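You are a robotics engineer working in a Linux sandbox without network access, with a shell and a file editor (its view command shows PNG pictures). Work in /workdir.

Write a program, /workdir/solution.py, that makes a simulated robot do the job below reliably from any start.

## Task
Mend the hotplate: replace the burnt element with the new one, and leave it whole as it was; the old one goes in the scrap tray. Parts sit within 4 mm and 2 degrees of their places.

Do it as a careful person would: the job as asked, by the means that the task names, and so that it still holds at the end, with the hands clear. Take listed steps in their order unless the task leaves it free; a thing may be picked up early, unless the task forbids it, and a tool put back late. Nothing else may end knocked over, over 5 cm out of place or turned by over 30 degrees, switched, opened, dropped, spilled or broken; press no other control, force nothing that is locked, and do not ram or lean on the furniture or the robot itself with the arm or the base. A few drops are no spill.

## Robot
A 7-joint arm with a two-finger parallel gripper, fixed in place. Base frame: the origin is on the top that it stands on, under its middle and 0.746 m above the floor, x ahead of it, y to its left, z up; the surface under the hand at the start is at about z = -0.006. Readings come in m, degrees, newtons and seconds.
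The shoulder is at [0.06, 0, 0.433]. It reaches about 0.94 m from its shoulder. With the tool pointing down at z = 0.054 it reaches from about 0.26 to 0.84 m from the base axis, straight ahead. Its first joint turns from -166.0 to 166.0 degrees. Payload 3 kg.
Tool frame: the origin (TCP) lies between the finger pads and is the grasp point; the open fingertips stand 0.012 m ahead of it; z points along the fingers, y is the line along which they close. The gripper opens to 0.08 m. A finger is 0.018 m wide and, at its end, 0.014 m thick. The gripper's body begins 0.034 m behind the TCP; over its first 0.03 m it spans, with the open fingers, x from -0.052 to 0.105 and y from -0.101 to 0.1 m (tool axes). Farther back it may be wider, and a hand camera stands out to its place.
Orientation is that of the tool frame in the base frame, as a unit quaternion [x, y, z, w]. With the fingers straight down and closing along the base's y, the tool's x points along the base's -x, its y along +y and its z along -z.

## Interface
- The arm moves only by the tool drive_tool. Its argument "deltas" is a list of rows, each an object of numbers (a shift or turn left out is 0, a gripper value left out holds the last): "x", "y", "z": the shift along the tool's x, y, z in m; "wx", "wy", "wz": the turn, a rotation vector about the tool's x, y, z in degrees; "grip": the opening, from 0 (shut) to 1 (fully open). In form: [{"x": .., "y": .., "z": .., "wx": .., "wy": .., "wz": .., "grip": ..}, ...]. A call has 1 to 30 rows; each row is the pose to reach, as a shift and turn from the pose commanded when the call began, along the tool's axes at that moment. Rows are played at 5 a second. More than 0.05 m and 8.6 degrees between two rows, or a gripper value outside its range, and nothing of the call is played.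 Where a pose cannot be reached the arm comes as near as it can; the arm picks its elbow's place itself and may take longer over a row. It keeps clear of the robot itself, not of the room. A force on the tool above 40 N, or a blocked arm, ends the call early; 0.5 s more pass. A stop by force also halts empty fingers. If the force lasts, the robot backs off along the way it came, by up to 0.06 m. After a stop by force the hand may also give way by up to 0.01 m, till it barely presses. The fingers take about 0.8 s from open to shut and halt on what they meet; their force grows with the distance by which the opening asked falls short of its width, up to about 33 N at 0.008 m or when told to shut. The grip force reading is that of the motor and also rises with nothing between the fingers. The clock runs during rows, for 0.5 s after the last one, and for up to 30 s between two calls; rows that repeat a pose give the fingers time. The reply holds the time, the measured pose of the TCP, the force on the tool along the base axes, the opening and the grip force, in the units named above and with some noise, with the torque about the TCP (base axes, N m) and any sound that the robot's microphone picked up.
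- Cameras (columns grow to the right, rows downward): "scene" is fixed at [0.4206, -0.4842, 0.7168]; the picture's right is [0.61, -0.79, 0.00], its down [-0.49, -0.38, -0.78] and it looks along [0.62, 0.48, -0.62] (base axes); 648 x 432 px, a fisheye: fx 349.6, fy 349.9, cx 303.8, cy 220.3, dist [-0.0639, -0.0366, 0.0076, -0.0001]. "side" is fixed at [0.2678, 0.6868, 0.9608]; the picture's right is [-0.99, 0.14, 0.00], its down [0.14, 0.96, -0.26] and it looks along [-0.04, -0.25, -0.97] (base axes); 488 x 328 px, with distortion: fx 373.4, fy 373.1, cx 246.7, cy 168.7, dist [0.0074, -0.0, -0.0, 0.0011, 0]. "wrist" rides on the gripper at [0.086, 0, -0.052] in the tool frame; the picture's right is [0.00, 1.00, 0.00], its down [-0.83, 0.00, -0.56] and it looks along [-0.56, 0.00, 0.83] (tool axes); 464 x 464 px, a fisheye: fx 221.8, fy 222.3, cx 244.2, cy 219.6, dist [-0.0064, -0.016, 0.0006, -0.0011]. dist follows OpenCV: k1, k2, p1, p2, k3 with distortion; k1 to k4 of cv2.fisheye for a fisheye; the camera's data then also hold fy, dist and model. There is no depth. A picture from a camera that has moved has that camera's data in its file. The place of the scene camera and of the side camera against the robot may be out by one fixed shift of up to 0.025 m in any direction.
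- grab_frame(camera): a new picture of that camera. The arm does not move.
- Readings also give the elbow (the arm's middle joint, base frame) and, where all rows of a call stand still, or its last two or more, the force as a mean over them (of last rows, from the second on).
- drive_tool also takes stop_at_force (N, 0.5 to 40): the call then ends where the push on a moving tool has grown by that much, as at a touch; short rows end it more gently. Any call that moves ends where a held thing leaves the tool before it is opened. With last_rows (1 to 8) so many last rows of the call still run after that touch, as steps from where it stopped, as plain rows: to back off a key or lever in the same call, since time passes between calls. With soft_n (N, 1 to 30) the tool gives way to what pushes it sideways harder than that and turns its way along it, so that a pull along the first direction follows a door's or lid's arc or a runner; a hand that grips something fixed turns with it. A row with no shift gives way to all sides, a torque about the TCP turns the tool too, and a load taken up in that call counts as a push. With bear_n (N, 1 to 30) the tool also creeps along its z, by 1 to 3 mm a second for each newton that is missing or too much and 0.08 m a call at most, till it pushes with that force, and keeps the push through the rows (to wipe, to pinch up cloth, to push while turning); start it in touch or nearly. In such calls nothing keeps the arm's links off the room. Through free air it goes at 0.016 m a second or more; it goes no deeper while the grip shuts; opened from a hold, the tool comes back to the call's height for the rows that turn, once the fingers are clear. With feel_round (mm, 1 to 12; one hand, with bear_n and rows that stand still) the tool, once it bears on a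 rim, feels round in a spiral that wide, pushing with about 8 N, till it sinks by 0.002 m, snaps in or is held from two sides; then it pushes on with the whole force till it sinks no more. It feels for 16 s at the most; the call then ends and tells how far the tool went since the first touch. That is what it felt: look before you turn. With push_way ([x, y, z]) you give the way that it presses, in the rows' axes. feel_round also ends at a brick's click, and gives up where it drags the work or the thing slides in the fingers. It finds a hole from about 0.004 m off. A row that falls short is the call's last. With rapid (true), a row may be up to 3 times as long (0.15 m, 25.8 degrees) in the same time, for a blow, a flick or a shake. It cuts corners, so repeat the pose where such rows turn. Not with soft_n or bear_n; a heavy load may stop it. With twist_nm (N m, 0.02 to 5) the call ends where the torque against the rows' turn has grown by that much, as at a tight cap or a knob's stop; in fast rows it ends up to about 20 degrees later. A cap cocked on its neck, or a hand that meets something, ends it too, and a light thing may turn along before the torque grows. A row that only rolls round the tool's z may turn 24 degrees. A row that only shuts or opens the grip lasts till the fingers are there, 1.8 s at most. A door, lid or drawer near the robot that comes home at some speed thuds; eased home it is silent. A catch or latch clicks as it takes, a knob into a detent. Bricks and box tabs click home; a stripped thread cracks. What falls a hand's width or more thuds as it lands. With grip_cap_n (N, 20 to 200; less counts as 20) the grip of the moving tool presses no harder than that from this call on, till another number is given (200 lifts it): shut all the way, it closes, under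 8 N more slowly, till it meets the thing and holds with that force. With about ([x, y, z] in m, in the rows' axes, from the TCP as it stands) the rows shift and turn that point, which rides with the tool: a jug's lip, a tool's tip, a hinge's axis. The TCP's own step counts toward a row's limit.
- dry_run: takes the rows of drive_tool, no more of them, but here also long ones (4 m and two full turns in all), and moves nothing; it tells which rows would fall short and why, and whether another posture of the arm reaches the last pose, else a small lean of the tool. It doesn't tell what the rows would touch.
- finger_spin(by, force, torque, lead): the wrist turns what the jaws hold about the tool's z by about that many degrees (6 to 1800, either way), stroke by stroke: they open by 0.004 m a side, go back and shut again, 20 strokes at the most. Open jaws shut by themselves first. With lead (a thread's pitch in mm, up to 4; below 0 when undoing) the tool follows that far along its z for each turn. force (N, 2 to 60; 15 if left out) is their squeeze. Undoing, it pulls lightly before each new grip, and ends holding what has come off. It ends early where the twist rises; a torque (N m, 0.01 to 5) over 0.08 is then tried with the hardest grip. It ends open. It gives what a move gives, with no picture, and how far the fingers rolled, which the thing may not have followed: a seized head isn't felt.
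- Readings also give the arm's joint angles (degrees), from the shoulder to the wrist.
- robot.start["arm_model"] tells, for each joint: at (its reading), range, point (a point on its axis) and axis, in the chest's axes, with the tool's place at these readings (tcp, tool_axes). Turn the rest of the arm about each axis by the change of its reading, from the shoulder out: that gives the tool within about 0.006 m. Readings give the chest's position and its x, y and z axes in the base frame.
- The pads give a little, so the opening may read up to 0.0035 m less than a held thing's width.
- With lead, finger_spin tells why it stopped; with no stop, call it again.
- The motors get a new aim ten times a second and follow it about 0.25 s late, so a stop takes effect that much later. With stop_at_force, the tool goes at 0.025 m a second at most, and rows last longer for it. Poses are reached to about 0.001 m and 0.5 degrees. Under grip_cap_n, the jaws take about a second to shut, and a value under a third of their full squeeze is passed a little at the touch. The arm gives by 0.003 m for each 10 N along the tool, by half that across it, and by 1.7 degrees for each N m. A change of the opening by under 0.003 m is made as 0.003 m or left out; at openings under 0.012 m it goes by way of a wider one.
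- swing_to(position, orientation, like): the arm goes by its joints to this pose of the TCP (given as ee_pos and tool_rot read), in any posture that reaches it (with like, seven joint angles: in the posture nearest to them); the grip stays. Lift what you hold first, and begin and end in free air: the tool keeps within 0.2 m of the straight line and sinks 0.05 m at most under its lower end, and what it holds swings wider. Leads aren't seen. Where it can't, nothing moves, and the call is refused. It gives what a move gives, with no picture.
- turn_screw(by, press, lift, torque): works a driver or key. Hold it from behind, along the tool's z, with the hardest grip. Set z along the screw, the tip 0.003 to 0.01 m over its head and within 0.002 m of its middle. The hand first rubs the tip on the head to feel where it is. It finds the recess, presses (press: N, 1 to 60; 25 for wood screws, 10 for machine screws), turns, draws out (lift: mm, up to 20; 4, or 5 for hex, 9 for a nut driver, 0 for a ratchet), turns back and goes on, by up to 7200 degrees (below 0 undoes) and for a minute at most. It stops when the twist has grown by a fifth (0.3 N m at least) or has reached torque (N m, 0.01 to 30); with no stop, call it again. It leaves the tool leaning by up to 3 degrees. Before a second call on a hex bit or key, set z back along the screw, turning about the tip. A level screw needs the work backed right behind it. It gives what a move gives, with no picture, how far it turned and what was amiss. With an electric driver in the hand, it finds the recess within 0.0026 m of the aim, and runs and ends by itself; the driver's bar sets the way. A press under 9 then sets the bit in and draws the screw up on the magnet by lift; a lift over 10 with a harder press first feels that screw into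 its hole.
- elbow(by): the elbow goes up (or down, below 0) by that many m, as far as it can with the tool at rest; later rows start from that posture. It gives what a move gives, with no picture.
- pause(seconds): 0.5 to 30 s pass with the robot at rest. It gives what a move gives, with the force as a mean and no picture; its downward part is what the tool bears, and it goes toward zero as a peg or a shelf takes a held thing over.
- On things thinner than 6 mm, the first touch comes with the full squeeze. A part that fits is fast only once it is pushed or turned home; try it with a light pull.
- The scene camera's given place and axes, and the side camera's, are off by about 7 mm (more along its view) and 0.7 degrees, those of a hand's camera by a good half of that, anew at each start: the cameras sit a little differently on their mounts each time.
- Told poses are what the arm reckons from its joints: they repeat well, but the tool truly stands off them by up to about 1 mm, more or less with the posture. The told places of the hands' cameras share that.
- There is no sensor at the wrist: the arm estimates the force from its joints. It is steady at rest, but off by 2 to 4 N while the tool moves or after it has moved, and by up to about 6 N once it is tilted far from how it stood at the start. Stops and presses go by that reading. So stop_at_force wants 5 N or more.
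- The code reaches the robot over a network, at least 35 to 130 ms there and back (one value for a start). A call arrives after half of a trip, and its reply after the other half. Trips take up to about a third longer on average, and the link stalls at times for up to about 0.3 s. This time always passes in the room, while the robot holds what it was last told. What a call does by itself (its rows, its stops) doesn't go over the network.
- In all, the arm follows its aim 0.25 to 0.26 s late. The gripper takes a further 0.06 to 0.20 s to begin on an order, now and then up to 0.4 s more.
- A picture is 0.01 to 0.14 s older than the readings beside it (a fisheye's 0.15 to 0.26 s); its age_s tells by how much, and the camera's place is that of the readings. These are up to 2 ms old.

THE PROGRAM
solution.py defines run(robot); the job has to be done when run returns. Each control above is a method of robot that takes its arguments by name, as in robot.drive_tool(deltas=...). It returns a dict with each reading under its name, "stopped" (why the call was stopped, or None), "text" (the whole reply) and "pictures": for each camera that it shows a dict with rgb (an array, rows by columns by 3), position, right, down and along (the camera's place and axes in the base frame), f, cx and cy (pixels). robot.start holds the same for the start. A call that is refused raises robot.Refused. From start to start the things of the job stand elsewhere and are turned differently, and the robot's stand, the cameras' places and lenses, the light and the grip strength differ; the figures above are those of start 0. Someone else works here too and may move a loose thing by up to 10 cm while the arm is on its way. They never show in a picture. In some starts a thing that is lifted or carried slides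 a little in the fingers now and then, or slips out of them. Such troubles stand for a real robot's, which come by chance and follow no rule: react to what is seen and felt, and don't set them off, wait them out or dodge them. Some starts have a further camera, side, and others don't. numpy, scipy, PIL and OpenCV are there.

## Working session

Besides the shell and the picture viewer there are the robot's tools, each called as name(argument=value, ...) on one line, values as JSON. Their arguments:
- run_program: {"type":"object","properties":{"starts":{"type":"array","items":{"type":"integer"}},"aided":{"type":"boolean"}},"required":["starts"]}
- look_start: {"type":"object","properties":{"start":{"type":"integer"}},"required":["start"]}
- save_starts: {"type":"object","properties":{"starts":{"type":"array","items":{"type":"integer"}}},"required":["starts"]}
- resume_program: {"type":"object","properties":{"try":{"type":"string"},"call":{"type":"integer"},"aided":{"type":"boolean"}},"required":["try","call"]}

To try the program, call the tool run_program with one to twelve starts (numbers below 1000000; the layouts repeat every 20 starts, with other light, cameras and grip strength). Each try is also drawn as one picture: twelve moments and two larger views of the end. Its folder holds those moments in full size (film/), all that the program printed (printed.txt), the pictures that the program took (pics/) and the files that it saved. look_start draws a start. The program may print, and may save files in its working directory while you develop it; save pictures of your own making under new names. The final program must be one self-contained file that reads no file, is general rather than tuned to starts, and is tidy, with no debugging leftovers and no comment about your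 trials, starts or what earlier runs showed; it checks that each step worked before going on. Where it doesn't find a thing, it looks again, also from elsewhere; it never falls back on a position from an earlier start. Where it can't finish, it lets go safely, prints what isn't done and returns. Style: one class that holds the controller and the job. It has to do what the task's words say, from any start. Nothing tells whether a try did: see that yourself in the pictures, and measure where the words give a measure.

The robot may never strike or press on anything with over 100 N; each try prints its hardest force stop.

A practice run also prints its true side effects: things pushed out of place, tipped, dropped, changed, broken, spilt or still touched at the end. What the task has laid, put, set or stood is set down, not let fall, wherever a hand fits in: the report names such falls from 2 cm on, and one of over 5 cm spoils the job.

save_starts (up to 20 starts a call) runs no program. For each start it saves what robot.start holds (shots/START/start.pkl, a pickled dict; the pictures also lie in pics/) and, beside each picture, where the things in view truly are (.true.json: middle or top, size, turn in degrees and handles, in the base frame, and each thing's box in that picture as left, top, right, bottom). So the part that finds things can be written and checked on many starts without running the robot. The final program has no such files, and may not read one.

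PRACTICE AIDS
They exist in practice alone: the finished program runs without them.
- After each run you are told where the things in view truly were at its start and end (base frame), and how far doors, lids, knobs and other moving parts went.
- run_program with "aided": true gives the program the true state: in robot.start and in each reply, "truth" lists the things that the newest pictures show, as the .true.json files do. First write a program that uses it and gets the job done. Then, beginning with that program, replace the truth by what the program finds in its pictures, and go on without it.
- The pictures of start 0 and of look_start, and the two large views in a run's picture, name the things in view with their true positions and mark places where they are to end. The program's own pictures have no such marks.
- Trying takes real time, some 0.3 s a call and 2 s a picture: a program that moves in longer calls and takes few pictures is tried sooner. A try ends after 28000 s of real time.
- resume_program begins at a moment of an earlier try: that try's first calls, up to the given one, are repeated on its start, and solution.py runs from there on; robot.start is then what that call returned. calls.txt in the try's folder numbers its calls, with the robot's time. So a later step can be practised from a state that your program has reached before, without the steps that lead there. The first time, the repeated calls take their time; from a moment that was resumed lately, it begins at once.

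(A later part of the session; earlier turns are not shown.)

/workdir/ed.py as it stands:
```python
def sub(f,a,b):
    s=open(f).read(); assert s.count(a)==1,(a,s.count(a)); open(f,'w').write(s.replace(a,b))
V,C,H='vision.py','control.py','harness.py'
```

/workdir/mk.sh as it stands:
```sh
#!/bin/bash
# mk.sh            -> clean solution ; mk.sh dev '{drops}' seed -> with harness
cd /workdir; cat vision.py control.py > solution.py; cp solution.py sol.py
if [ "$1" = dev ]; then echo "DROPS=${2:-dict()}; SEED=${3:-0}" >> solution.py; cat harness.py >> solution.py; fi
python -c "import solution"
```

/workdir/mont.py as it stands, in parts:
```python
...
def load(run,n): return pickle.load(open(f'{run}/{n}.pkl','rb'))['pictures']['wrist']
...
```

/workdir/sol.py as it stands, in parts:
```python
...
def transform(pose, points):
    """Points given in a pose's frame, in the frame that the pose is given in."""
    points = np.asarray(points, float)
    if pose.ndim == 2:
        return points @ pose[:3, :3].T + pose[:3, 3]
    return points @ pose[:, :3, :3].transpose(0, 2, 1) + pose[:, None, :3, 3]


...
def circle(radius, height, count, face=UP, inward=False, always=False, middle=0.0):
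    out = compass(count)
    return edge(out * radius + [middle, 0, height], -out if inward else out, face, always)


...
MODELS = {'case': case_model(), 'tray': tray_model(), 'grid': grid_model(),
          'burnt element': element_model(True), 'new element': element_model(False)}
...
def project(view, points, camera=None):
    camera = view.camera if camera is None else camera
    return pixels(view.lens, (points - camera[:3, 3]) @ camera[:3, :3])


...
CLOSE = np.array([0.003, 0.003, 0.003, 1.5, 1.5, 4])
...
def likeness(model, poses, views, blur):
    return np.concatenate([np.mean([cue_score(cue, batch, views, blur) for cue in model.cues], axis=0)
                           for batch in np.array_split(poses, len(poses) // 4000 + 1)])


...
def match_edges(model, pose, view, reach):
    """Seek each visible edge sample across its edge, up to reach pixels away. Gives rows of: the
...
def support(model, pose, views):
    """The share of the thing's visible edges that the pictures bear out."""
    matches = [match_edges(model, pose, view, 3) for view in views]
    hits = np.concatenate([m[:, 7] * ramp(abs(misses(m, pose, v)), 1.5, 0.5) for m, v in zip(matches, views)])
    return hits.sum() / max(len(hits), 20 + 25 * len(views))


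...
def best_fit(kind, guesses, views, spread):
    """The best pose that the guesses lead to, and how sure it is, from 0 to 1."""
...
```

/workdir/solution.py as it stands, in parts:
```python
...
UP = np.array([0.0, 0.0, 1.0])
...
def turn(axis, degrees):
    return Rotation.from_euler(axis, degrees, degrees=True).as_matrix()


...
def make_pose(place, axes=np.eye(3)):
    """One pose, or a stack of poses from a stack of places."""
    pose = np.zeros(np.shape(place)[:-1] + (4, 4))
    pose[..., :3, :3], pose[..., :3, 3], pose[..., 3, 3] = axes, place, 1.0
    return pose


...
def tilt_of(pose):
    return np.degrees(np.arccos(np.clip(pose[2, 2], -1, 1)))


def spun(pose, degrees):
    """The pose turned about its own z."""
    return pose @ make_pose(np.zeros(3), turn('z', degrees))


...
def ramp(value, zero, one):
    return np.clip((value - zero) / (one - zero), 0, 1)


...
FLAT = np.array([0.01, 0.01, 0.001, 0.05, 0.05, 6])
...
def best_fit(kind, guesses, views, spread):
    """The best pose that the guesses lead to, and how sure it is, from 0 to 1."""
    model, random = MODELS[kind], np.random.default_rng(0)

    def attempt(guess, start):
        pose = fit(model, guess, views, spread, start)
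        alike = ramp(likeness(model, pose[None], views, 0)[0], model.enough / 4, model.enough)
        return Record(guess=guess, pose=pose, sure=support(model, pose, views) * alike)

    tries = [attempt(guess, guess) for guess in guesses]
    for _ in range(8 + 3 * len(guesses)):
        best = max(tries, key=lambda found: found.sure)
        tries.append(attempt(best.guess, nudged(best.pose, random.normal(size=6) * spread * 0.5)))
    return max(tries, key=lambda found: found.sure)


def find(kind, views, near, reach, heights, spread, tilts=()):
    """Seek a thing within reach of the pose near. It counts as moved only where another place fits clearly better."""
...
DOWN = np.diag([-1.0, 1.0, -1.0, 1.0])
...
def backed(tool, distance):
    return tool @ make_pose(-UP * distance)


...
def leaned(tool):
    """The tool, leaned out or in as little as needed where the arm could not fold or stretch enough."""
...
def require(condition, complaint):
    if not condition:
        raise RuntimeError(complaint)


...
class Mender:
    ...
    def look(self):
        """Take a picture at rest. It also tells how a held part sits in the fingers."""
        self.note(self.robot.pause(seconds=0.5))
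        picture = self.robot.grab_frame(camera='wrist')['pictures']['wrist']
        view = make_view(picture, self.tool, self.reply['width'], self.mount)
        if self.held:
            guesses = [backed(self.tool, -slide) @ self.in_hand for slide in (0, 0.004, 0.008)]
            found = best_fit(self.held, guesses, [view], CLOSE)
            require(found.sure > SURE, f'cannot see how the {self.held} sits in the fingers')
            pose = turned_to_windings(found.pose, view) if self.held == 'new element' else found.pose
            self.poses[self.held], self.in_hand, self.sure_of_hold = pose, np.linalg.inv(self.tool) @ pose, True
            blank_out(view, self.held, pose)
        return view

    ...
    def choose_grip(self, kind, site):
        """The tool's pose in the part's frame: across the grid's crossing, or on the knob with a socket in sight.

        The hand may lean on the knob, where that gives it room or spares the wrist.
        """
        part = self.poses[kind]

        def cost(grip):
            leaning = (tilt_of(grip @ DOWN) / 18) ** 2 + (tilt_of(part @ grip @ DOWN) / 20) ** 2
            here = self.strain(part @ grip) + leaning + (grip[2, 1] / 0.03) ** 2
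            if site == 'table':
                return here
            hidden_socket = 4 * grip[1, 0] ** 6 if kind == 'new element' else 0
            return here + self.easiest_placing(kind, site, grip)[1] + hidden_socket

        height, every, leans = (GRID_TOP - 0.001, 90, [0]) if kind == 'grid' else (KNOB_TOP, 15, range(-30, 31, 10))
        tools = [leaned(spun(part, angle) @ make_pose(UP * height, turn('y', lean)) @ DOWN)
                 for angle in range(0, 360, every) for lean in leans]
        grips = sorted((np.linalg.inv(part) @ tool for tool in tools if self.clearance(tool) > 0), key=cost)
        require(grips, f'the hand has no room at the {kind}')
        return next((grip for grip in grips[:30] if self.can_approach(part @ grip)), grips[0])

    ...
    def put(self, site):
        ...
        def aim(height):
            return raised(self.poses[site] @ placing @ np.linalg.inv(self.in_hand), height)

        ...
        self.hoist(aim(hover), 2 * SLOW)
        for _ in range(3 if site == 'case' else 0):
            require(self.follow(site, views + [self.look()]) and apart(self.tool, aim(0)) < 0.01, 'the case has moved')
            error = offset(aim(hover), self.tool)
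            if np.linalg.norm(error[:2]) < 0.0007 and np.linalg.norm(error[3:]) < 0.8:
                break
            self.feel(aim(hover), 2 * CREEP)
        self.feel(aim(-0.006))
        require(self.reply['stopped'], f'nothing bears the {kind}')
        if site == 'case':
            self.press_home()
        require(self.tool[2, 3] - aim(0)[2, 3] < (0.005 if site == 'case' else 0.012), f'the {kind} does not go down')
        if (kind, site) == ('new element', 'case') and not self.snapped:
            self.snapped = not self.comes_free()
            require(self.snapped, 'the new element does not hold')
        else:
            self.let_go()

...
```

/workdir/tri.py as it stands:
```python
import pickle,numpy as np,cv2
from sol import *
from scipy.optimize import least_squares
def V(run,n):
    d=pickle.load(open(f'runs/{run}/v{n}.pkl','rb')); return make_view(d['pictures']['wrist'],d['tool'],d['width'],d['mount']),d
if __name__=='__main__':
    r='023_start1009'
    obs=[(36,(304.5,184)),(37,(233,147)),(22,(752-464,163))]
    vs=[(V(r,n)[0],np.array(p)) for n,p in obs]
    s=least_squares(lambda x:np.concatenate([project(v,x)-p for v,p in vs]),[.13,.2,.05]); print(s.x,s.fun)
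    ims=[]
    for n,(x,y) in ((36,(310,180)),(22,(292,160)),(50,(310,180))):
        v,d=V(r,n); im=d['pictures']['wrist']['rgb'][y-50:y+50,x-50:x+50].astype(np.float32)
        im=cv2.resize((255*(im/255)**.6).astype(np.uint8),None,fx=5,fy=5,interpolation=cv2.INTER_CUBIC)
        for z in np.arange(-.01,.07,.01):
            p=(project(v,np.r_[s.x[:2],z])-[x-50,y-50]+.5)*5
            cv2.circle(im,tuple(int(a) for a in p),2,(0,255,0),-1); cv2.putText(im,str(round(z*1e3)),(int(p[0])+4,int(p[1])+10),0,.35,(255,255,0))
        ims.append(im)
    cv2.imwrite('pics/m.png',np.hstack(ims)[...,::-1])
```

View /workdir/runs/032_start473/film.png

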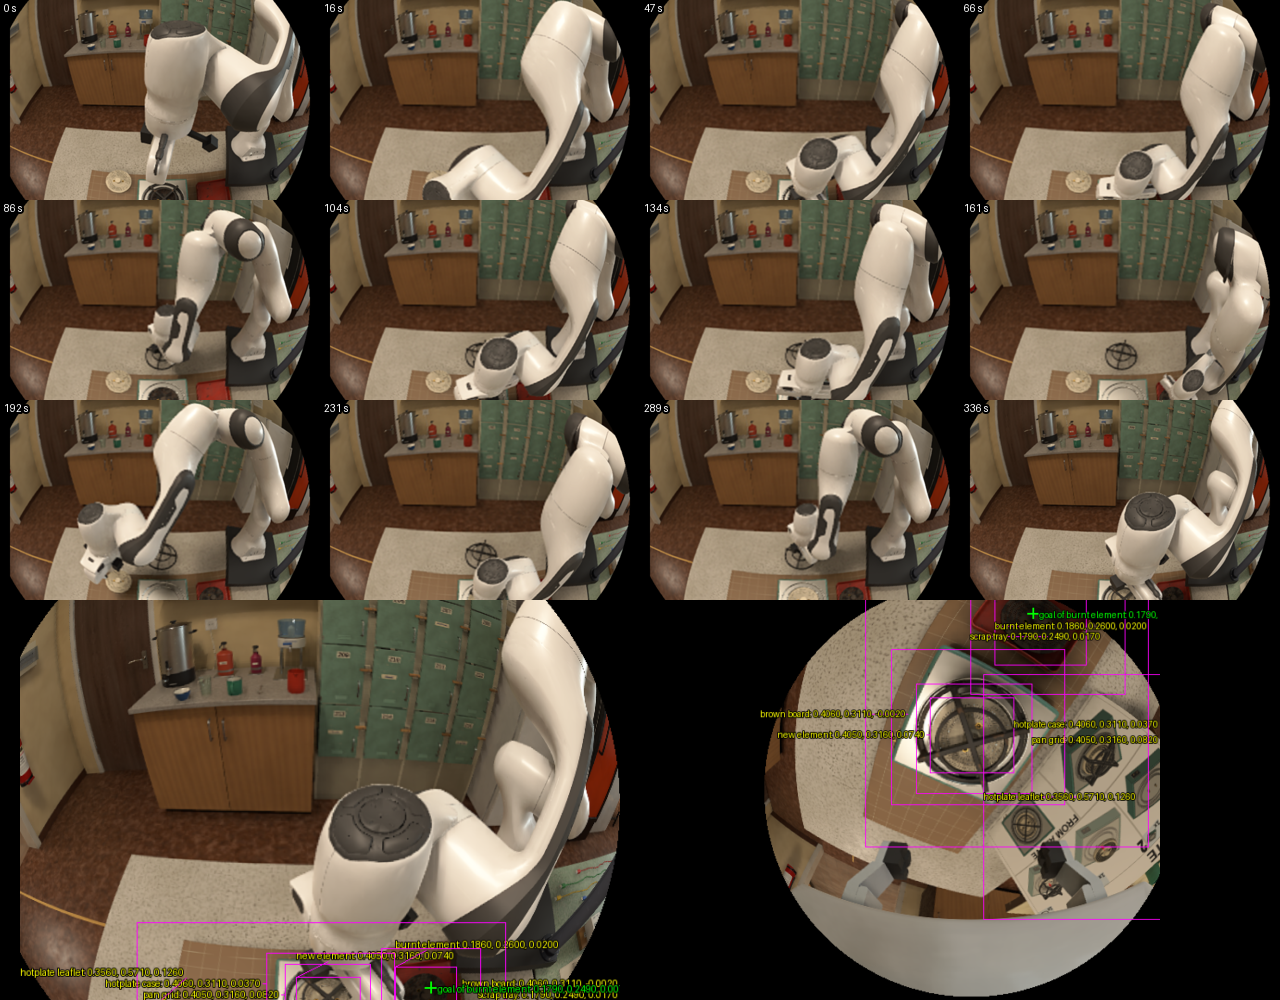

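```bash
cd /workdir && cp solution.py good_032.py && cp control.py control_v3.py && cp vision.py vision_v3.py
```

```text
(no output)
```

```bash
cd /workdir && python - <<'E'
import json
j=json.load(open('shots/473/pics/000_side.true.json')); j=j if isinstance(j,list) else j.get('things',j)
print([t for t in j if 'scrap' in t['name']])
E
./mk.sh dev "{'grid':.4,'new element':.8,'burnt element':.8}" 5
```

```text
[{'name': 'hotplate scrap', 'top': [0.179, 0.248, 0.007], 'size': [0.154, 0.154], 'yaw': 14.0}, {'name': 'scrap tray', 'centre': [0.179, 0.248, 0.017], 'size': [0.16, 0.16, 0.028], 'yaw': 14.0, 'tilt': 0, 'foot_top_z': [0.003, 0.031], 'box': [70, 190, 180, 294]}]
```

run_program(starts=[473,329,475,433,413,249,289,439], aided=true)

```text
start 473: the program ran to its end; ended at 415 s after 244 calls; force stops 0; side effects: none; picture: runs/033_start473/film.png
truly, at the start (base frame, m): pan grid middle [0.405, 0.316, 0.082], turned 14.0 degrees; new element middle [0.62, 0.265, 0.016], turned -163.0 degrees; burnt element middle [0.405, 0.316, 0.074], turned 14.0 degrees; hotplate scrap top [0.179, 0.248, 0.007], turned 14.0 degrees; hotplate case middle [0.406, 0.311, 0.037], turned 14.0 degrees; brown board middle [0.406, 0.311, -0.002], turned 14.0 degrees; hotplate leaflet middle [0.356, 0.571, 0.126], turned 14.0 degrees; scrap tray middle [0.179, 0.248, 0.017], turned 14.0 degrees
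truly, at the end (base frame, m): pan grid middle [0.405, 0.315, 0.082], turned 15.0 degrees; new element middle [0.405, 0.316, 0.074], turned 14.0 degrees; burnt element middle [0.184, 0.259, 0.02], turned 155.0 degrees; hotplate scrap top [0.177, 0.248, 0.007], turned 14.0 degrees; hotplate case middle [0.406, 0.311, 0.037], turned 14.0 degrees; brown board middle [0.406, 0.311, -0.002], turned 14.0 degrees; hotplate leaflet middle [0.356, 0.571, 0.126], turned 14.0 degrees; scrap tray middle [0.177, 0.248, 0.017], turned 14.0 degrees
FORCED DROP burnt element 16 24 x1
Trying to put the burnt element in the tray: the burnt element slipped out of the fingers x1
FORCED DROP new element 17 30 x1
Trying to fit the new element: the new element slipped out of the fingers x1
The hotplate is mended. x1

start 329: the program ran to its end; ended at 600 s after 328 calls; force stops 1, the hardest at 40 N; side effects: hotplate grid was dropped, not set down; hotplate old was dropped, not set down; picture: runs/033_start329/film.png
truly, at the start (base frame, m): pan grid middle [0.389, 0.295, 0.082], turned 6.0 degrees; new element middle [0.677, 0.373, 0.016], turned -161.0 degrees; burnt element middle [0.389, 0.295, 0.074], turned 6.0 degrees; hotplate scrap top [0.156, 0.262, 0.007], turned 6.0 degrees; scrap tray middle [0.156, 0.262, 0.017], turned 6.0 degrees; hotplate leaflet middle [0.356, 0.553, 0.126], turned 4.0 degrees
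truly, at the end (base frame, m): pan grid middle [0.388, 0.295, 0.082], turned 6.0 degrees; new element middle [0.389, 0.295, 0.074], turned 6.0 degrees; burnt element middle [0.163, 0.273, 0.02], turned 14.0 degrees; hotplate scrap top [0.156, 0.262, 0.007], turned 6.0 degrees; hotplate case middle [0.389, 0.29, 0.037], turned 6.0 degrees; brown board middle [0.389, 0.29, -0.002], turned 6.0 degrees; hotplate leaflet middle [0.356, 0.553, 0.126], turned 4.0 degrees; scrap tray middle [0.156, 0.262, 0.017], turned 6.0 degrees
Trying to put the burnt element in the tray: the case has moved x1
Trying to put the burnt element in the tray: cannot see how the burnt element sits in the fingers x1
FORCED DROP burnt element 8 17 x1
Trying to put the burnt element in the tray: cannot see how the burnt element sits in the fingers x1
FORCED DROP new element 12 30 x1
Trying to fit the new element: the new element slipped out of the fingers x1
FORCED DROP grid 5 11 x1
Trying to put the grid back: the grid slipped out of the fingers x1
The hotplate is mended. x1

start 475: the program ran to its end; ended at 414 s after 234 calls; force stops 0; side effects: none; picture: runs/033_start475/film.png
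truly, at the start (base frame, m): pan grid middle [0.352, 0.327, 0.086], turned 6.0 degrees; new element middle [0.636, 0.405, 0.02], turned -124.0 degrees; burnt element middle [0.352, 0.327, 0.078], turned 6.0 degrees; hotplate scrap top [0.119, 0.291, 0.011], turned 6.0 degrees; hotplate case middle [0.352, 0.322, 0.041], turned 6.0 degrees; hotplate leaflet middle [0.324, 0.58, 0.13], turned 6.0 degrees; brown board middle [0.352, 0.322, 0.002], turned 6.0 degrees; scrap tray middle [0.119, 0.291, 0.021], turned 6.0 degrees
truly, at the end (base frame, m): pan grid middle [0.352, 0.327, 0.086], turned 6.0 degrees; new element middle [0.352, 0.327, 0.078], turned 6.0 degrees; burnt element middle [0.119, 0.296, 0.024], turned 86.0 degrees; hotplate scrap top [0.119, 0.292, 0.011], turned 6.0 degrees; hotplate case middle [0.352, 0.322, 0.041], turned 6.0 degrees; brown board middle [0.352, 0.322, 0.002], turned 6.0 degrees; hotplate leaflet middle [0.324, 0.58, 0.13], turned 6.0 degrees; scrap tray middle [0.119, 0.292, 0.021], turned 6.0 degrees
FORCED DROP burnt element 20 30 x1
Trying to put the burnt element in the tray: the burnt element slipped out of the fingers x1
Trying to put the grid back: the grid has moved x1
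The hotplate is mended. x1

start 433: the program ran to its end; ended at 614 s after 343 calls; force stops 0; side effects: none; picture: runs/033_start433/film.png
truly, at the start (base frame, m): pan grid middle [0.131, 0.528, 0.086], turned -76.0 degrees; new element middle [0.08, 0.313, 0.02], turned 107.0 degrees; burnt element middle [0.131, 0.528, 0.078], turned -76.0 degrees; hotplate scrap top [0.064, 0.754, 0.011], turned -76.0 degrees; hotplate leaflet middle [0.386, 0.577, 0.13], turned -76.0 degrees; hotplate case middle [0.126, 0.527, 0.041], turned -76.0 degrees; brown board middle [0.126, 0.527, 0.002], turned -76.0 degrees
truly, at the end (base frame, m): pan grid middle [0.131, 0.528, 0.086], turned -76.0 degrees; new element middle [0.131, 0.529, 0.078], turned -76.0 degrees; burnt element middle [0.064, 0.754, 0.024], turned 14.0 degrees; hotplate scrap top [0.064, 0.754, 0.011], turned -76.0 degrees; hotplate case middle [0.126, 0.527, 0.041], turned -76.0 degrees; brown board middle [0.126, 0.527, 0.002], turned -76.0 degrees; hotplate leaflet middle [0.386, 0.577, 0.13], turned -76.0 degrees; scrap tray middle [0.064, 0.754, 0.021], turned -76.0 degrees
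FORCED DROP grid 3 11 x1
Trying to take the grid off: the grid slipped out of the fingers x1
FORCED DROP burnt element 4 10 x1
Trying to put the burnt element in the tray: the burnt element slipped out of the fingers x1
Trying to fit the new element: the new element slipped out of the fingers x1
FORCED DROP new element 28 30 x1
Trying to fit the new element: the new element slipped out of the fingers x2
Trying to put the grid back: the grid does not go down x1
The hotplate is mended. x1

start 413: the program ran to its end; ended at 475 s after 282 calls; force stops 0; side effects: none; picture: runs/033_start413/film.png
truly, at the start (base frame, m): pan grid middle [0.43, 0.257, 0.08], turned -166.0 degrees; new element middle [0.215, 0.308, 0.014], turned 17.0 degrees; burnt element middle [0.43, 0.257, 0.072], turned -166.0 degrees; hotplate scrap top [0.655, 0.324, 0.004], turned -166.0 degrees; hotplate leaflet middle [0.479, 0.002, 0.124], turned -166.0 degrees; hotplate case middle [0.429, 0.262, 0.035], turned -166.0 degrees; gherkin middle [0.619, -0.182, 0.16], turned 4.0 degrees; brown board middle [0.429, 0.262, -0.004], turned -166.0 degrees; gherkin middle [0.648, -0.183, 0.159], turned -36.0 degrees; open gherkin jar middle [0.633, -0.197, 0.171], turned -76.0 degrees; gherkin middle [0.618, -0.211, 0.162], turned 44.0 degrees; gherkin middle [0.647, -0.212, 0.157], turned -76.0 degrees; scrap tray middle [0.655, 0.324, 0.014], turned -166.0 degrees
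truly, at the end (base frame, m): pan grid middle [0.43, 0.256, 0.08], turned -166.0 degrees; new element middle [0.431, 0.257, 0.072], turned -166.0 degrees; burnt element middle [0.655, 0.324, 0.018], turned 154.0 degrees; hotplate scrap top [0.656, 0.324, 0.004], turned -166.0 degrees; hotplate case middle [0.429, 0.262, 0.035], turned -166.0 degrees; brown board middle [0.429, 0.262, -0.004], turned -166.0 degrees; hotplate leaflet middle [0.479, 0.002, 0.124], turned -166.0 degrees; scrap tray middle [0.656, 0.324, 0.014], turned -166.0 degrees
FORCED DROP burnt element 8 10 x1
Trying to put the burnt element in the tray: the burnt element slipped out of the fingers x1
Trying to fit the new element: the new element has moved x1
FORCED DROP new element 4 30 x1
Trying to fit the new element: the new element slipped out of the fingers x1
FORCED DROP grid 10 11 x1
Trying to put the grid back: the grid slipped out of the fingers x1
The hotplate is mended. x1

start 249: the program ran to its end; ended at 385 s after 230 calls; force stops 0; side effects: none; picture: runs/033_start249/film.png
truly, at the start (base frame, m): pan grid middle [0.453, 0.15, 0.079], turned 6.0 degrees; new element middle [0.741, 0.229, 0.013], turned -161.0 degrees; burnt element middle [0.453, 0.15, 0.071], turned 6.0 degrees; hotplate scrap top [0.221, 0.117, 0.003], turned 6.0 degrees; hotplate leaflet middle [0.42, 0.408, 0.123], turned 4.0 degrees; gherkin middle [0.332, 0.612, 0.159], turned 176.0 degrees; gherkin middle [0.303, 0.618, 0.158], turned 136.0 degrees; open gherkin jar middle [0.321, 0.63, 0.169], turned 96.0 degrees; gherkin middle [0.338, 0.641, 0.161], turned -144.0 degrees; gherkin middle [0.309, 0.647, 0.156], turned 96.0 degrees; hotplate case middle [0.454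, 0.145, 0.034], turned 6.0 degrees; scrap tray middle [0.221, 0.117, 0.013], turned 6.0 degrees; brown board middle [0.454, 0.145, -0.005], turned 6.0 degrees; tin lid middle [0.368, 0.755, 0.114], turned 96.0 degrees
truly, at the end (base frame, m): pan grid middle [0.453, 0.151, 0.079], turned 5.0 degrees; new element middle [0.453, 0.151, 0.071], turned 6.0 degrees; burnt element middle [0.223, 0.117, 0.017], turned 121.0 degrees; hotplate scrap top [0.221, 0.117, 0.003], turned 6.0 degrees; hotplate case middle [0.454, 0.145, 0.034], turned 6.0 degrees; brown board middle [0.454, 0.145, -0.005], turned 6.0 degrees; hotplate leaflet middle [0.42, 0.408, 0.123], turned 4.0 degrees; scrap tray middle [0.221, 0.117, 0.013], turned 6.0 degrees
FORCED DROP grid 8 11 x1
Trying to take the grid off: the grid slipped out of the fingers x1
FORCED DROP new element 13 30 x1
Trying to fit the new element: the new element slipped out of the fingers x1
Trying to put the grid back: the grid has moved x1
The hotplate is mended. x1

start 289: the program ran to its end; ended at 459 s after 269 calls; force stops 0; side effects: none; picture: runs/033_start289/film.png
truly, at the start (base frame, m): pan grid middle [0.137, 0.49, 0.079], turned 51.0 degrees; new element middle [0.285, 0.749, 0.013], turned -116.0 degrees; burnt element middle [0.137, 0.49, 0.071], turned 51.0 degrees; hotplate scrap top [-0.004, 0.302, 0.003], turned 51.0 degrees; hotplate case middle [0.141, 0.487, 0.034], turned 51.0 degrees; brown board middle [0.141, 0.487, -0.005], turned 51.0 degrees
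truly, at the end (base frame, m): pan grid middle [0.137, 0.49, 0.079], turned 51.0 degrees; new element middle [0.137, 0.49, 0.071], turned 50.0 degrees; burnt element middle [-0.006, 0.302, 0.017], turned 131.0 degrees; hotplate scrap top [-0.007, 0.302, 0.003], turned 51.0 degrees; hotplate case middle [0.141, 0.487, 0.034], turned 51.0 degrees; brown board middle [0.141, 0.487, -0.005], turned 51.0 degrees; hotplate leaflet middle [-0.069, 0.649, 0.123], turned 49.0 degrees; scrap tray middle [-0.007, 0.302, 0.013], turned 51.0 degrees
FORCED DROP burnt element 14 27 x1
Trying to put the burnt element in the tray: the burnt element slipped out of the fingers x1
FORCED DROP new element 20 30 x1
Trying to fit the new element: the new element slipped out of the fingers x1
FORCED DROP grid 0 11 x1
Trying to put the grid back: the grid slipped out of the fingers x1
The hotplate is mended. x1

start 439: the program ran to its end; ended at 441 s after 263 calls; force stops 0; side effects: none; picture: runs/033_start439/film.png
truly, at the start (base frame, m): pan grid middle [0.157, -0.447, 0.079], turned 148.0 degrees; new element middle [0.027, -0.283, 0.013], turned -138.0 degrees; burnt element middle [0.157, -0.447, 0.071], turned 148.0 degrees; hotplate scrap top [0.361, -0.562, 0.003], turned 148.0 degrees; hotplate case middle [0.16, -0.442, 0.034], turned 148.0 degrees; hotplate leaflet middle [0.034, -0.671, 0.123], turned 149.0 degrees; brown board middle [0.159, -0.442, -0.005], turned 148.0 degrees; scrap tray middle [0.361, -0.562, 0.013], turned 148.0 degrees
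truly, at the end (base frame, m): pan grid middle [0.157, -0.447, 0.079], turned 148.0 degrees; new element middle [0.157, -0.446, 0.071], turned 148.0 degrees; burnt element middle [0.36, -0.563, 0.017], turned 176.0 degrees; hotplate scrap top [0.362, -0.563, 0.003], turned 148.0 degrees; hotplate case middle [0.16, -0.442, 0.034], turned 148.0 degrees; brown board middle [0.159, -0.442, -0.005], turned 148.0 degrees; hotplate leaflet middle [0.034, -0.671, 0.123], turned 149.0 degrees; scrap tray middle [0.362, -0.563, 0.013], turned 148.0 degrees
FORCED DROP burnt element 2 10 x1
Trying to put the burnt element in the tray: the burnt element slipped out of the fingers x1
FORCED DROP new element 2 14 x1
Trying to fit the new element: the new element slipped out of the fingers x1
FORCED DROP grid 4 11 x1
Trying to put the grid back: the grid slipped out of the fingers x1
The hotplate is mended. x1
```

```bash
cd /workdir && awk '/accept burnt/{c++} c>=1' runs/033_start329/log.txt | grep -v "^  bear -\|grip lean" | cut -c1-165 | awk '/accept new element/{s=1} /FORCED DROP grid/{s=0} !s' | grep -v "^look.*[0-9]  $"; echo; grep -B12 -A3 "does not go down" runs/033_start433/log.txt | cut -c1-150
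```

```text
  accept burnt element True 0.64 err [-0.2 -3.7  0.6] yaw 10.4 tilt 2.6/0
  approach True -40 19 every row is in reach
  UNTWIST [89.7, 20.1, -39.5, 158.2, 5.9, -7.6, 46.4] [86.3, 5.5, -48.7, 156.0, -52.8, 6.5, 88.8] None
  accept case False 0.16 err [-0.6 -0.3 -1.3] yaw -0.3 tilt 0.1/0
Trying to put the burnt element in the tray: the case has moved
  UNTWIST [87.8, 21.4, -49.6, 153.7, -52.2, -7.1, 94.4] [88.3, 6.2, -50.7, 155.9, -53.3, 5.7, 90.0] None
  accept case True 0.79 err [-0.3  0.  -0.5] yaw -0.2 tilt 0.1/0
  accept burnt element True 0.64 err [-0.3 -3.7  0.7] yaw -9.1 tilt 2.6/0
  approach True -60 18 every row is in reach
  UNTWIST [96.1, 20.8, -48.2, 154.4, -15.1, 3.2, 84.2] [88.2, 5.7, -45.8, 153.5, -42.3, 16.0, 101.6] None
  accept case True 0.84 err [-0.5 -0.2 -1.2] yaw -0.2 tilt 0.1/0
  STOP 162.0 stopped in row 21: the force on the tool changed by as much as was asked; t [0.388, 0.2942, 0.0868]
  bear 1.0 [0.5, -2.0, 2.0] z 28.6
  shut 0.0251 [0.7, -1.6, 1.9] clear 0.013 [83.1, 37.7, -36.4, 146.4, -26.2, -5.3, 98.4]
  HEARD 167.7 pop [0.1, -0.7, -0.5]
  bear 6.0 [0.1, -0.7, -0.5] z 34.0
look 22 t 170.8 roll -60 j35 -40 -27 burnt element err [-1.3 -0.  -1.8] yaw -9.1 tilt 0.0/0 sure 0.15
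Trying to put the burnt element in the tray: cannot see how the burnt element sits in the fingers
  bear 6.0 [1.2, 1.1, -1.9] z 68.3
  UNTWIST [95.5, 19.7, -50.0, 152.2, -26.4, 7.5, 92.2] [90.2, 5.3, -47.8, 151.8, -42.4, 19.6, 100.4] burnt element
FORCED DROP burnt element 8 17
  accept burnt element True 0.82 err [-0.2  0.9 -0.3] yaw 0.1 tilt 7.0/8
  approach True -83 13 every row is in reach
  accept burnt element True 0.78 err [-0.5 -1.8 -1.5] yaw -1.6 tilt 8.2/8
  shut 0.0252 [0.3, 0.2, 4.8] clear 0.022 [32.6, 48.8, -14.2, 120.0, -6.9, 10.6, 98.8]
  bear 6.0 [0.9, -0.6, -2.7] z -28.2
look 26 t 221.5 roll -84 j35 -17 -8 burnt element err [-0.6 -1.7 -2.2] yaw -1.6 tilt 8.2/8 sure 0.38
Trying to put the burnt element in the tray: cannot see how the burnt element sits in the fingers
  bear 6.0 [1.7, -1.5, -1.7] z 72.9
  UNTWIST [-43.3, 47.5, 46.5, 113.3, -25.4, 29.8, -62.2] [-15.3, 28.9, 19.0, 114.4, 18.4, 34.3, -90.0] burnt element
look 27 t 237.3 roll 70 j35 19 18 burnt element err [ 0.2  2.4 -1.6] yaw -1.3 tilt 0.2/1 sure 0.26
  STOP 274.6 stopped in row 2: the force on the tool changed by as much as was asked; th [0.682, 0.0628, 0.0198]
  accept burnt element True 0.81 err [-0.8  1.  -0.7] yaw -0.4 tilt 0.0/0
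  approach True 26 10 every row is in reach
  accept burnt element True 0.94 err [ 0.4  0.9 -0.9] yaw -1.0 tilt 0.4/0
  shut 0.0251 [0.4, -0.2, 0.5] clear 0.019 [3.6, 55.0, 2.7, 105.8, 11.8, 10.9, -37.5]
  bear 6.0 [1.6, -0.1, -2.5] z -35.6
look 31 t 313.9 roll 25 j35 1 13 burnt element err [ 0.8  0.2 -1. ] yaw 0.3 tilt 0.5/0 sure 0.68
  UNTWIST [0.9, 12.7, 57.1, 166.6, -33.3, 19.9, -148.5] [-50.3, 17.8, 108.8, 168.3, -32.1, 32.4, -149.1] burnt element
look 32 t 328.5 roll 170 j35 56 -32 burnt element err [-1.2 -1.6 -1.2] yaw 1.2 tilt 1.0/0 sure 0.60
  accept tray True 0.67 err [-1.5  0.2 -1.2] yaw -0.1 tilt 0.0/0
  STOP 344.8 stopped in row 20: the force on the tool changed by as much as was asked; t [0.1612, 0.2704, 0.0326]
  UNTWIST [-14.0, -10.1, 95.5, 169.7, 38.0, 17.6, -105.5] [73.0, -14.3, -4.0, 172.3, -1.9, 27.5, -78.7] None
  accept burnt element True 0.82 err [-0.3 -0.4  0.1] yaw 0.3 tilt 0.2/0
  accept tray True 0.8 err [-0.7 -0.3 -0.5] yaw -0.2 tilt 0.0/0
FORCED DROP grid 5 11
Trying to put the grid back: the grid slipped out of the fingers
  accept case True 0.79 err [-0.6 -1.2 -0.3] yaw -0.2 tilt 0.0/0
  accept grid True 0.84 err [-1.   0.7 -1.2] yaw 0.1 tilt 4.3/4
  approach True 52 4 every row is in reach
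  accept grid True 0.79 err [-0.6  0.5 -1.5] yaw -0.0 tilt 4.3/4
  shut 0.029 [1.2, -3.5, 1.4] clear 0.023 [5.9, 37.4, 13.1, 148.2, 36.9, -6.9, -86.6]
  bear 6.0 [1.1, -0.2, -4.5] z -15.8
look 54 t 560.7 roll 52 j35 -6 26 grid err [ 0.1  0.8 -0.8] yaw 0.4 tilt 4.3/4 sure 0.72
look 55 t 564.6 roll 54 j35 -7 7 grid err [-0.3  0.8 -1.4] yaw -0.3 tilt 0.4/0 sure 0.68
  accept case True 0.97 err [-0.6 -0.5 -0.3] yaw -0.2 tilt 0.0/0
look 56 t 568.0 roll 54 j35 -5 8 grid err [ 0.   0.3 -1.4] yaw -0.3 tilt 0.3/1 sure 0.70
  accept case True 0.98 err [-0.8 -0.4 -0.5] yaw -0.1 tilt 0.0/0
  STOP 574.5 stopped in row 25: the force on the tool changed by as much as was asked; t [0.387, 0.2943, 0.1014]
  bear 2.9 [1.1, -1.3, -2.1] z 41.3
  accept case True 0.8 err [-0.5 -0.5 -0.7] yaw -0.2 tilt 0.1/0
  accept grid True 0.63 err [-0.8 -0.1 -0.7] yaw -0.2 tilt 0.2/0
The hotplate is mended.

  shut 0.0289 [0.2, 1.0, -0.1] clear 0.051 [106.0, 42.3, 2.9, 128.8, -15.4, 9.0, -0.2]
  bear 6.0 [-0.9, 0.4, -5.8] z -21.4
look 52 t 489.4 roll 12 j35 10 -12 grid err [-0.9  0.2 -1.2] yaw -0.7 tilt 0.1/0 sure 0.75
look 53 t 493.7 roll 22 j35 3 -4 grid err [-0.4  1.3 -1.4] yaw -0.3 tilt 0.1/0 sure 0.71
  accept case True 0.88 err [-0.9  0.2 -0.7] yaw -0.2 tilt 0.1/0
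look 54 t 496.9 roll 22 j35 2 -4 grid err [-0.4  0.6 -1.8] yaw -0.3 tilt 0.2/0 sure 0.65
  accept case True 0.86 err [-1.   0.3 -1. ] yaw -0.2 tilt 0.1/0
  STOP 501.9 stopped in row 18: the force on the tool changed by as much as was asked; t [0.1319, 0.5278, 0.1119]
  bear -1.5 [-0.1, 0.4, -1.2] z 48.3
  bear -1.5 [-0.2, 0.0, 2.7] z 48.2
  bear -1.5 [-0.9, -2.2, 8.6] z 48.2
  bear 4.3 [-0.7, 1.6, -3.1] z 48.3
Trying to put the grid back: the grid does not go down
  bear 6.0 [-0.2, 1.5, -5.1] z 53.7
look 55 t 518.3 roll 13 j35 16 -9 grid err [-1.3  1.  -1.4] yaw -0.1 tilt 0.3/0 sure 0.78
  STOP 533.6 stopped in row 22: the force on the tool changed by as much as was asked; t [-0.1279, 0.4953, 0.0448]
```

```bash
cd /workdir && grep -n "limit\|HEARD" runs/033_start329/log.txt | cut -c1-330; grep -B7 -A6 "limit" runs/033_start329/log.txt | cut -c1-130; python - <<'E'
from tri import *
ims=[]
for n,k in ((18,'case'),(22,'burnt element'),(26,'burnt element'),(27,'burnt element')):
    v,d=V('033_start329',n); m=MODELS[k]; p=best_fit(k,[d['poses'][k]],[v],CLOSE).pose
    print(n,k,'support',round(support(m,p,[v]),2),'like',likeness(m,p[None],[v],0).round(2))
    im=(v.rgb*170).clip(0,255).astype(np.uint8)
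    for q in project(v,transform(p,match_edges(m,p,v,3)[:,:3])): cv2.circle(im,(round(q[0]),round(q[1])),1,(0,255,0),-1)
    ims.append(cv2.resize(im,(360,360),interpolation=cv2.INTER_AREA))
cv2.imwrite('pics/m.png',np.hstack(ims)[...,::-1])
E
```

```text
49:  HEARD 167.7 pop [0.1, -0.7, -0.5]
110:  STOP 437.2 stopped in row 4: the force on the tool passed its limit at 40 N (the readings are from after the stop); the commanded pose is now the measured one [0.5613, 0.3422, 0.0287]
123:  HEARD 466.7 snap [-2.4, -7.2, 21.7]
look 40 t 420.1 roll 0 j35 -11 10  
  accept new element True 0.9 err [-0.8  0.9 -0.2] yaw -0.7 tilt 0.0/0
  approach True -10 20 every row is in reach
  grip lean 20 1.0 s
look 41 t 426.1 roll -10 j35 -10 14  
  accept new element True 0.9 err [-0.1  0.2 -1.2] yaw -0.3 tilt 0.2/0
  shut 0.0251 [2.2, 0.5, 5.0] clear 0.02 [41.7, 59.1, -9.3, 87.8, 14.6, 53.6, 0.5]
  STOP 437.2 stopped in row 4: the force on the tool passed its limit at 40 N (the readings are from after the stop); the commande
  bear 6.0 [0.5, -2.1, 1.7] z -30.6
look 42 t 442.2 roll -10 j35 -10 13 new element err [-0.7 -0.7 -1.2] yaw 0.7 tilt 0.6/0 sure 0.97
look 43 t 448.1 roll 83 j35 -13 -40 new element err [-0.3 -0.1 -0.8] yaw 0.7 tilt 0.2/1 sure 0.93
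  accept case True 0.94 err [-0.5  0.2 -0.3] yaw -0.1 tilt 0.1/0
look 44 t 450.9 roll 83 j35 -14 -42 new element err [-0.2  0.3 -1.2] yaw 0.1 tilt 0.6/1 sure 0.91
  accept case True 0.91 err [-0.5  0.1 -0.2] yaw -0.1 tilt 0.1/0
18 case support 0.7 like [0.11]
22 burnt element support 0.6 like [0.26]
26 burnt element support 0.88 like [0.34]
27 burnt element support 0.9 like [0.28]
```

View /workdir/pics/m.png

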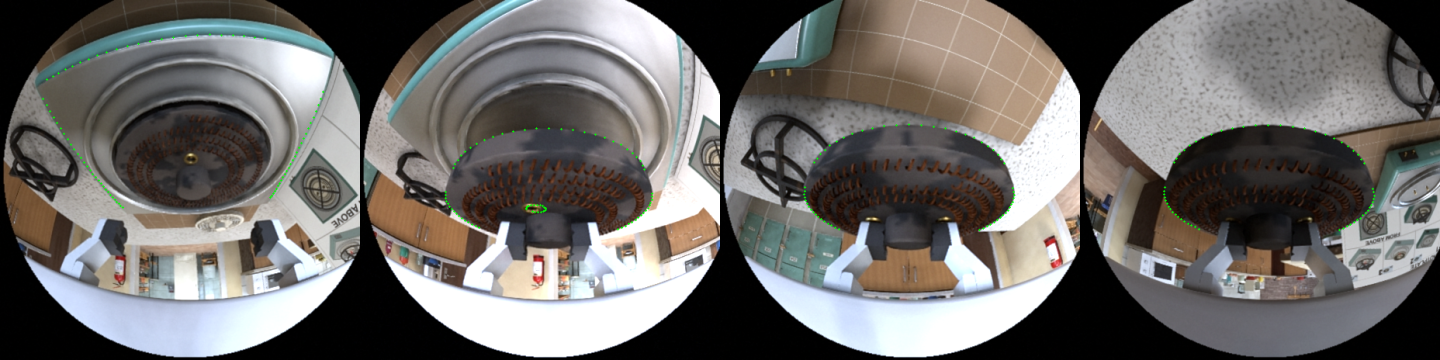

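```bash
cd /workdir && python - <<'E'
from tri import *
np.set_printoptions(precision=1,suppress=True)
for n in (52,53,54,55):
    v,d=V('033_start433',n); print(n,(np.linalg.inv(d['tool'])@d['poses']['grid'])[:3,3]*1e3)
last=None
for n in range(1,59):
    d=pickle.load(open(f'runs/033_start329/v{n}.pkl','rb')); t=d['T'].get('pan grid')
    if t and (last is None or np.abs(np.subtract(t['centre'],last)).max()>.002): print(n,t['centre'],t['yaw'],d['held']); last=t['centre']
E
grep -h -A3 "FORCED DROP grid" runs/033*/log.txt | cut -c1-80 | grep -v look; grep -h -A6 "FORCED DROP grid" runs/033*/log.txt | grep "accept grid" | cut -c1-90
```

```text
52 [-1.1  1.  41.8]
53 [-1.   0.7 41.4]
54 [-1.3  0.8 41.6]
55 [-1.1  0.8 48.6]
1 [0.389, 0.295, 0.082] 6.0 None
12 [0.388, 0.295, 0.13] 6.0 grid
13 [0.444, 0.04, 0.131] -54.0 grid
14 [0.444, 0.038, 0.015] -54.0 None
50 [0.445, 0.038, 0.132] -54.0 grid
51 [0.426, 0.095, 0.021] -24.0 None
54 [0.426, 0.095, 0.137] -24.0 grid
55 [0.388, 0.293, 0.138] 6.0 grid
56 [0.388, 0.295, 0.103] 6.0 grid
57 [0.388, 0.295, 0.082] 6.0 None
FORCED DROP grid 8 11
Trying to take the grid off: the grid slipped out of the fingers
--
FORCED DROP grid 0 11
Trying to put the grid back: the grid slipped out of the fingers
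--
FORCED DROP grid 5 11
Trying to put the grid back: the grid slipped out of the fingers
--
FORCED DROP grid 10 11
Trying to put the grid back: the grid slipped out of the fingers
--
FORCED DROP grid 3 11
Trying to take the grid off: the grid slipped out of the fingers
--
FORCED DROP grid 4 11
Trying to put the grid back: the grid slipped out of the fingers
  accept grid True 0.82 err [-0.1 -0.1 -0.5] yaw 0.1 tilt 3.7/4
  accept grid True 0.81 err [-0.3  0.7  0.4] yaw -0.4 tilt 0.1/0
  accept grid True 0.84 err [-1.   0.7 -1.2] yaw 0.1 tilt 4.3/4
  accept grid True 0.64 err [-0.1  0.4 -0.2] yaw -0.4 tilt 0.0/0
  accept grid True 0.67 err [-0.  -0.2 -0.7] yaw 0.3 tilt 29.3/29
  accept grid True 0.69 err [ 0.3 -0.3  0. ] yaw 1.9 tilt 31.0/31
```

```bash
cd /workdir && python - <<'E'
from ed import *
sub(V,'''    """The best pose that the guesses lead to, and how sure it is, from 0 to 1."""
''','''    """The best pose that the guesses lead to, and how sure it is, from 0 to 1.

    Less likeness is asked for where the camera is low, as the thing then hides what is beside it.
    """
''')
sub(V,"""        alike = ramp(likeness(model, pose[None], views, 0)[0], model.enough / 4, model.enough)
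""","""        enough = model.enough * np.clip((views[-1].camera[2, 3] - pose[2, 3]) / 0.15, 0.4, 1)
        alike = ramp(likeness(model, pose[None], views, 0)[0], enough / 4, enough)
""")
sub(C,"""            guesses = [backed(self.tool, -slide) @ self.in_hand for slide in (0, 0.004, 0.008)]
            found = best_fit(self.held, guesses, [view], CLOSE)
""","""            slides = [make_pose(UP * slide) for slide in (0, 0.004, 0.008)]
            tips = [make_pose(0 * UP, turn('y', tip)) for tip in (-30, -20, -10, 10, 20, 30) if not self.sure_of_hold]
            found = best_fit(self.held, [self.tool @ change @ self.in_hand for change in slides + tips], [view], CLOSE)
""")
sub(C,"""        tools = [leaned(spun(part, angle) @ make_pose(UP * height, turn('y', lean)) @ DOWN)
""","""        tools = [leaned(spun(part, angle) @ make_pose(UP * (height + 0.002 * abs(lean) / 30), turn('y', lean)) @ DOWN)
""")
sub(C,"""        The hand may lean on the knob, where that gives it room or spares the wrist.
""","""        The hand may lean at the knob, where that gives it room or spares the wrist; it then grips a little
        higher, so that the fingers' corners stay off the disc.
""")
sub(C,"""        require(self.reply['stopped'], f'nothing bears the {kind}')
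""","""        require(self.reply['stopped'], f'nothing bears the {kind}')
        if self.tool[2, 3] - aim(0)[2, 3] > 0.004:
            self.look()    # an early touch may mean that the part has slid in the fingers
""")
E
./mk.sh; awk 'length>120' solution.py; python - <<'E'
from tri import *
for r,n,k in (('033_start329',18,'case'),('033_start329',22,'burnt element'),('033_start329',26,'burnt element'),('033_start329',27,'burnt element'),('023_start1009',24,'burnt element'),('023_start1009',44,'burnt element'),('023_start1009',66,'burnt element')):
    v,d=V(r,n); T=d['tool']; h=np.linalg.inv(T)@d['poses'][k]
    if k=='case': f=find(k,[v],d['poses'][k],.15,[d['poses'][k][2,3]],FLAT)
    else: f=best_fit(k,[T@make_pose(UP*s)@h for s in (0,.004,.008)]+[T@make_pose(0*UP,turn('y',t))@h for t in (-30,-20,-10,10,20,30)],[v],CLOSE)
    print(r,n,k,round(f.sure,2),round(tilt_of(f.pose),1),d['T']['burnt element']['tilt'])
E
```

```text
033_start329 18 case 0.46 0.1 0
033_start329 22 burnt element 0.61 1.2 0
033_start329 26 burnt element 0.88 8.3 8
033_start329 27 burnt element 0.9 0.4 1
023_start1009 24 burnt element 1.0 29.9 28
023_start1009 44 burnt element 0.46 1.0 28
023_start1009 66 burnt element 0.28 19.7 64
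```

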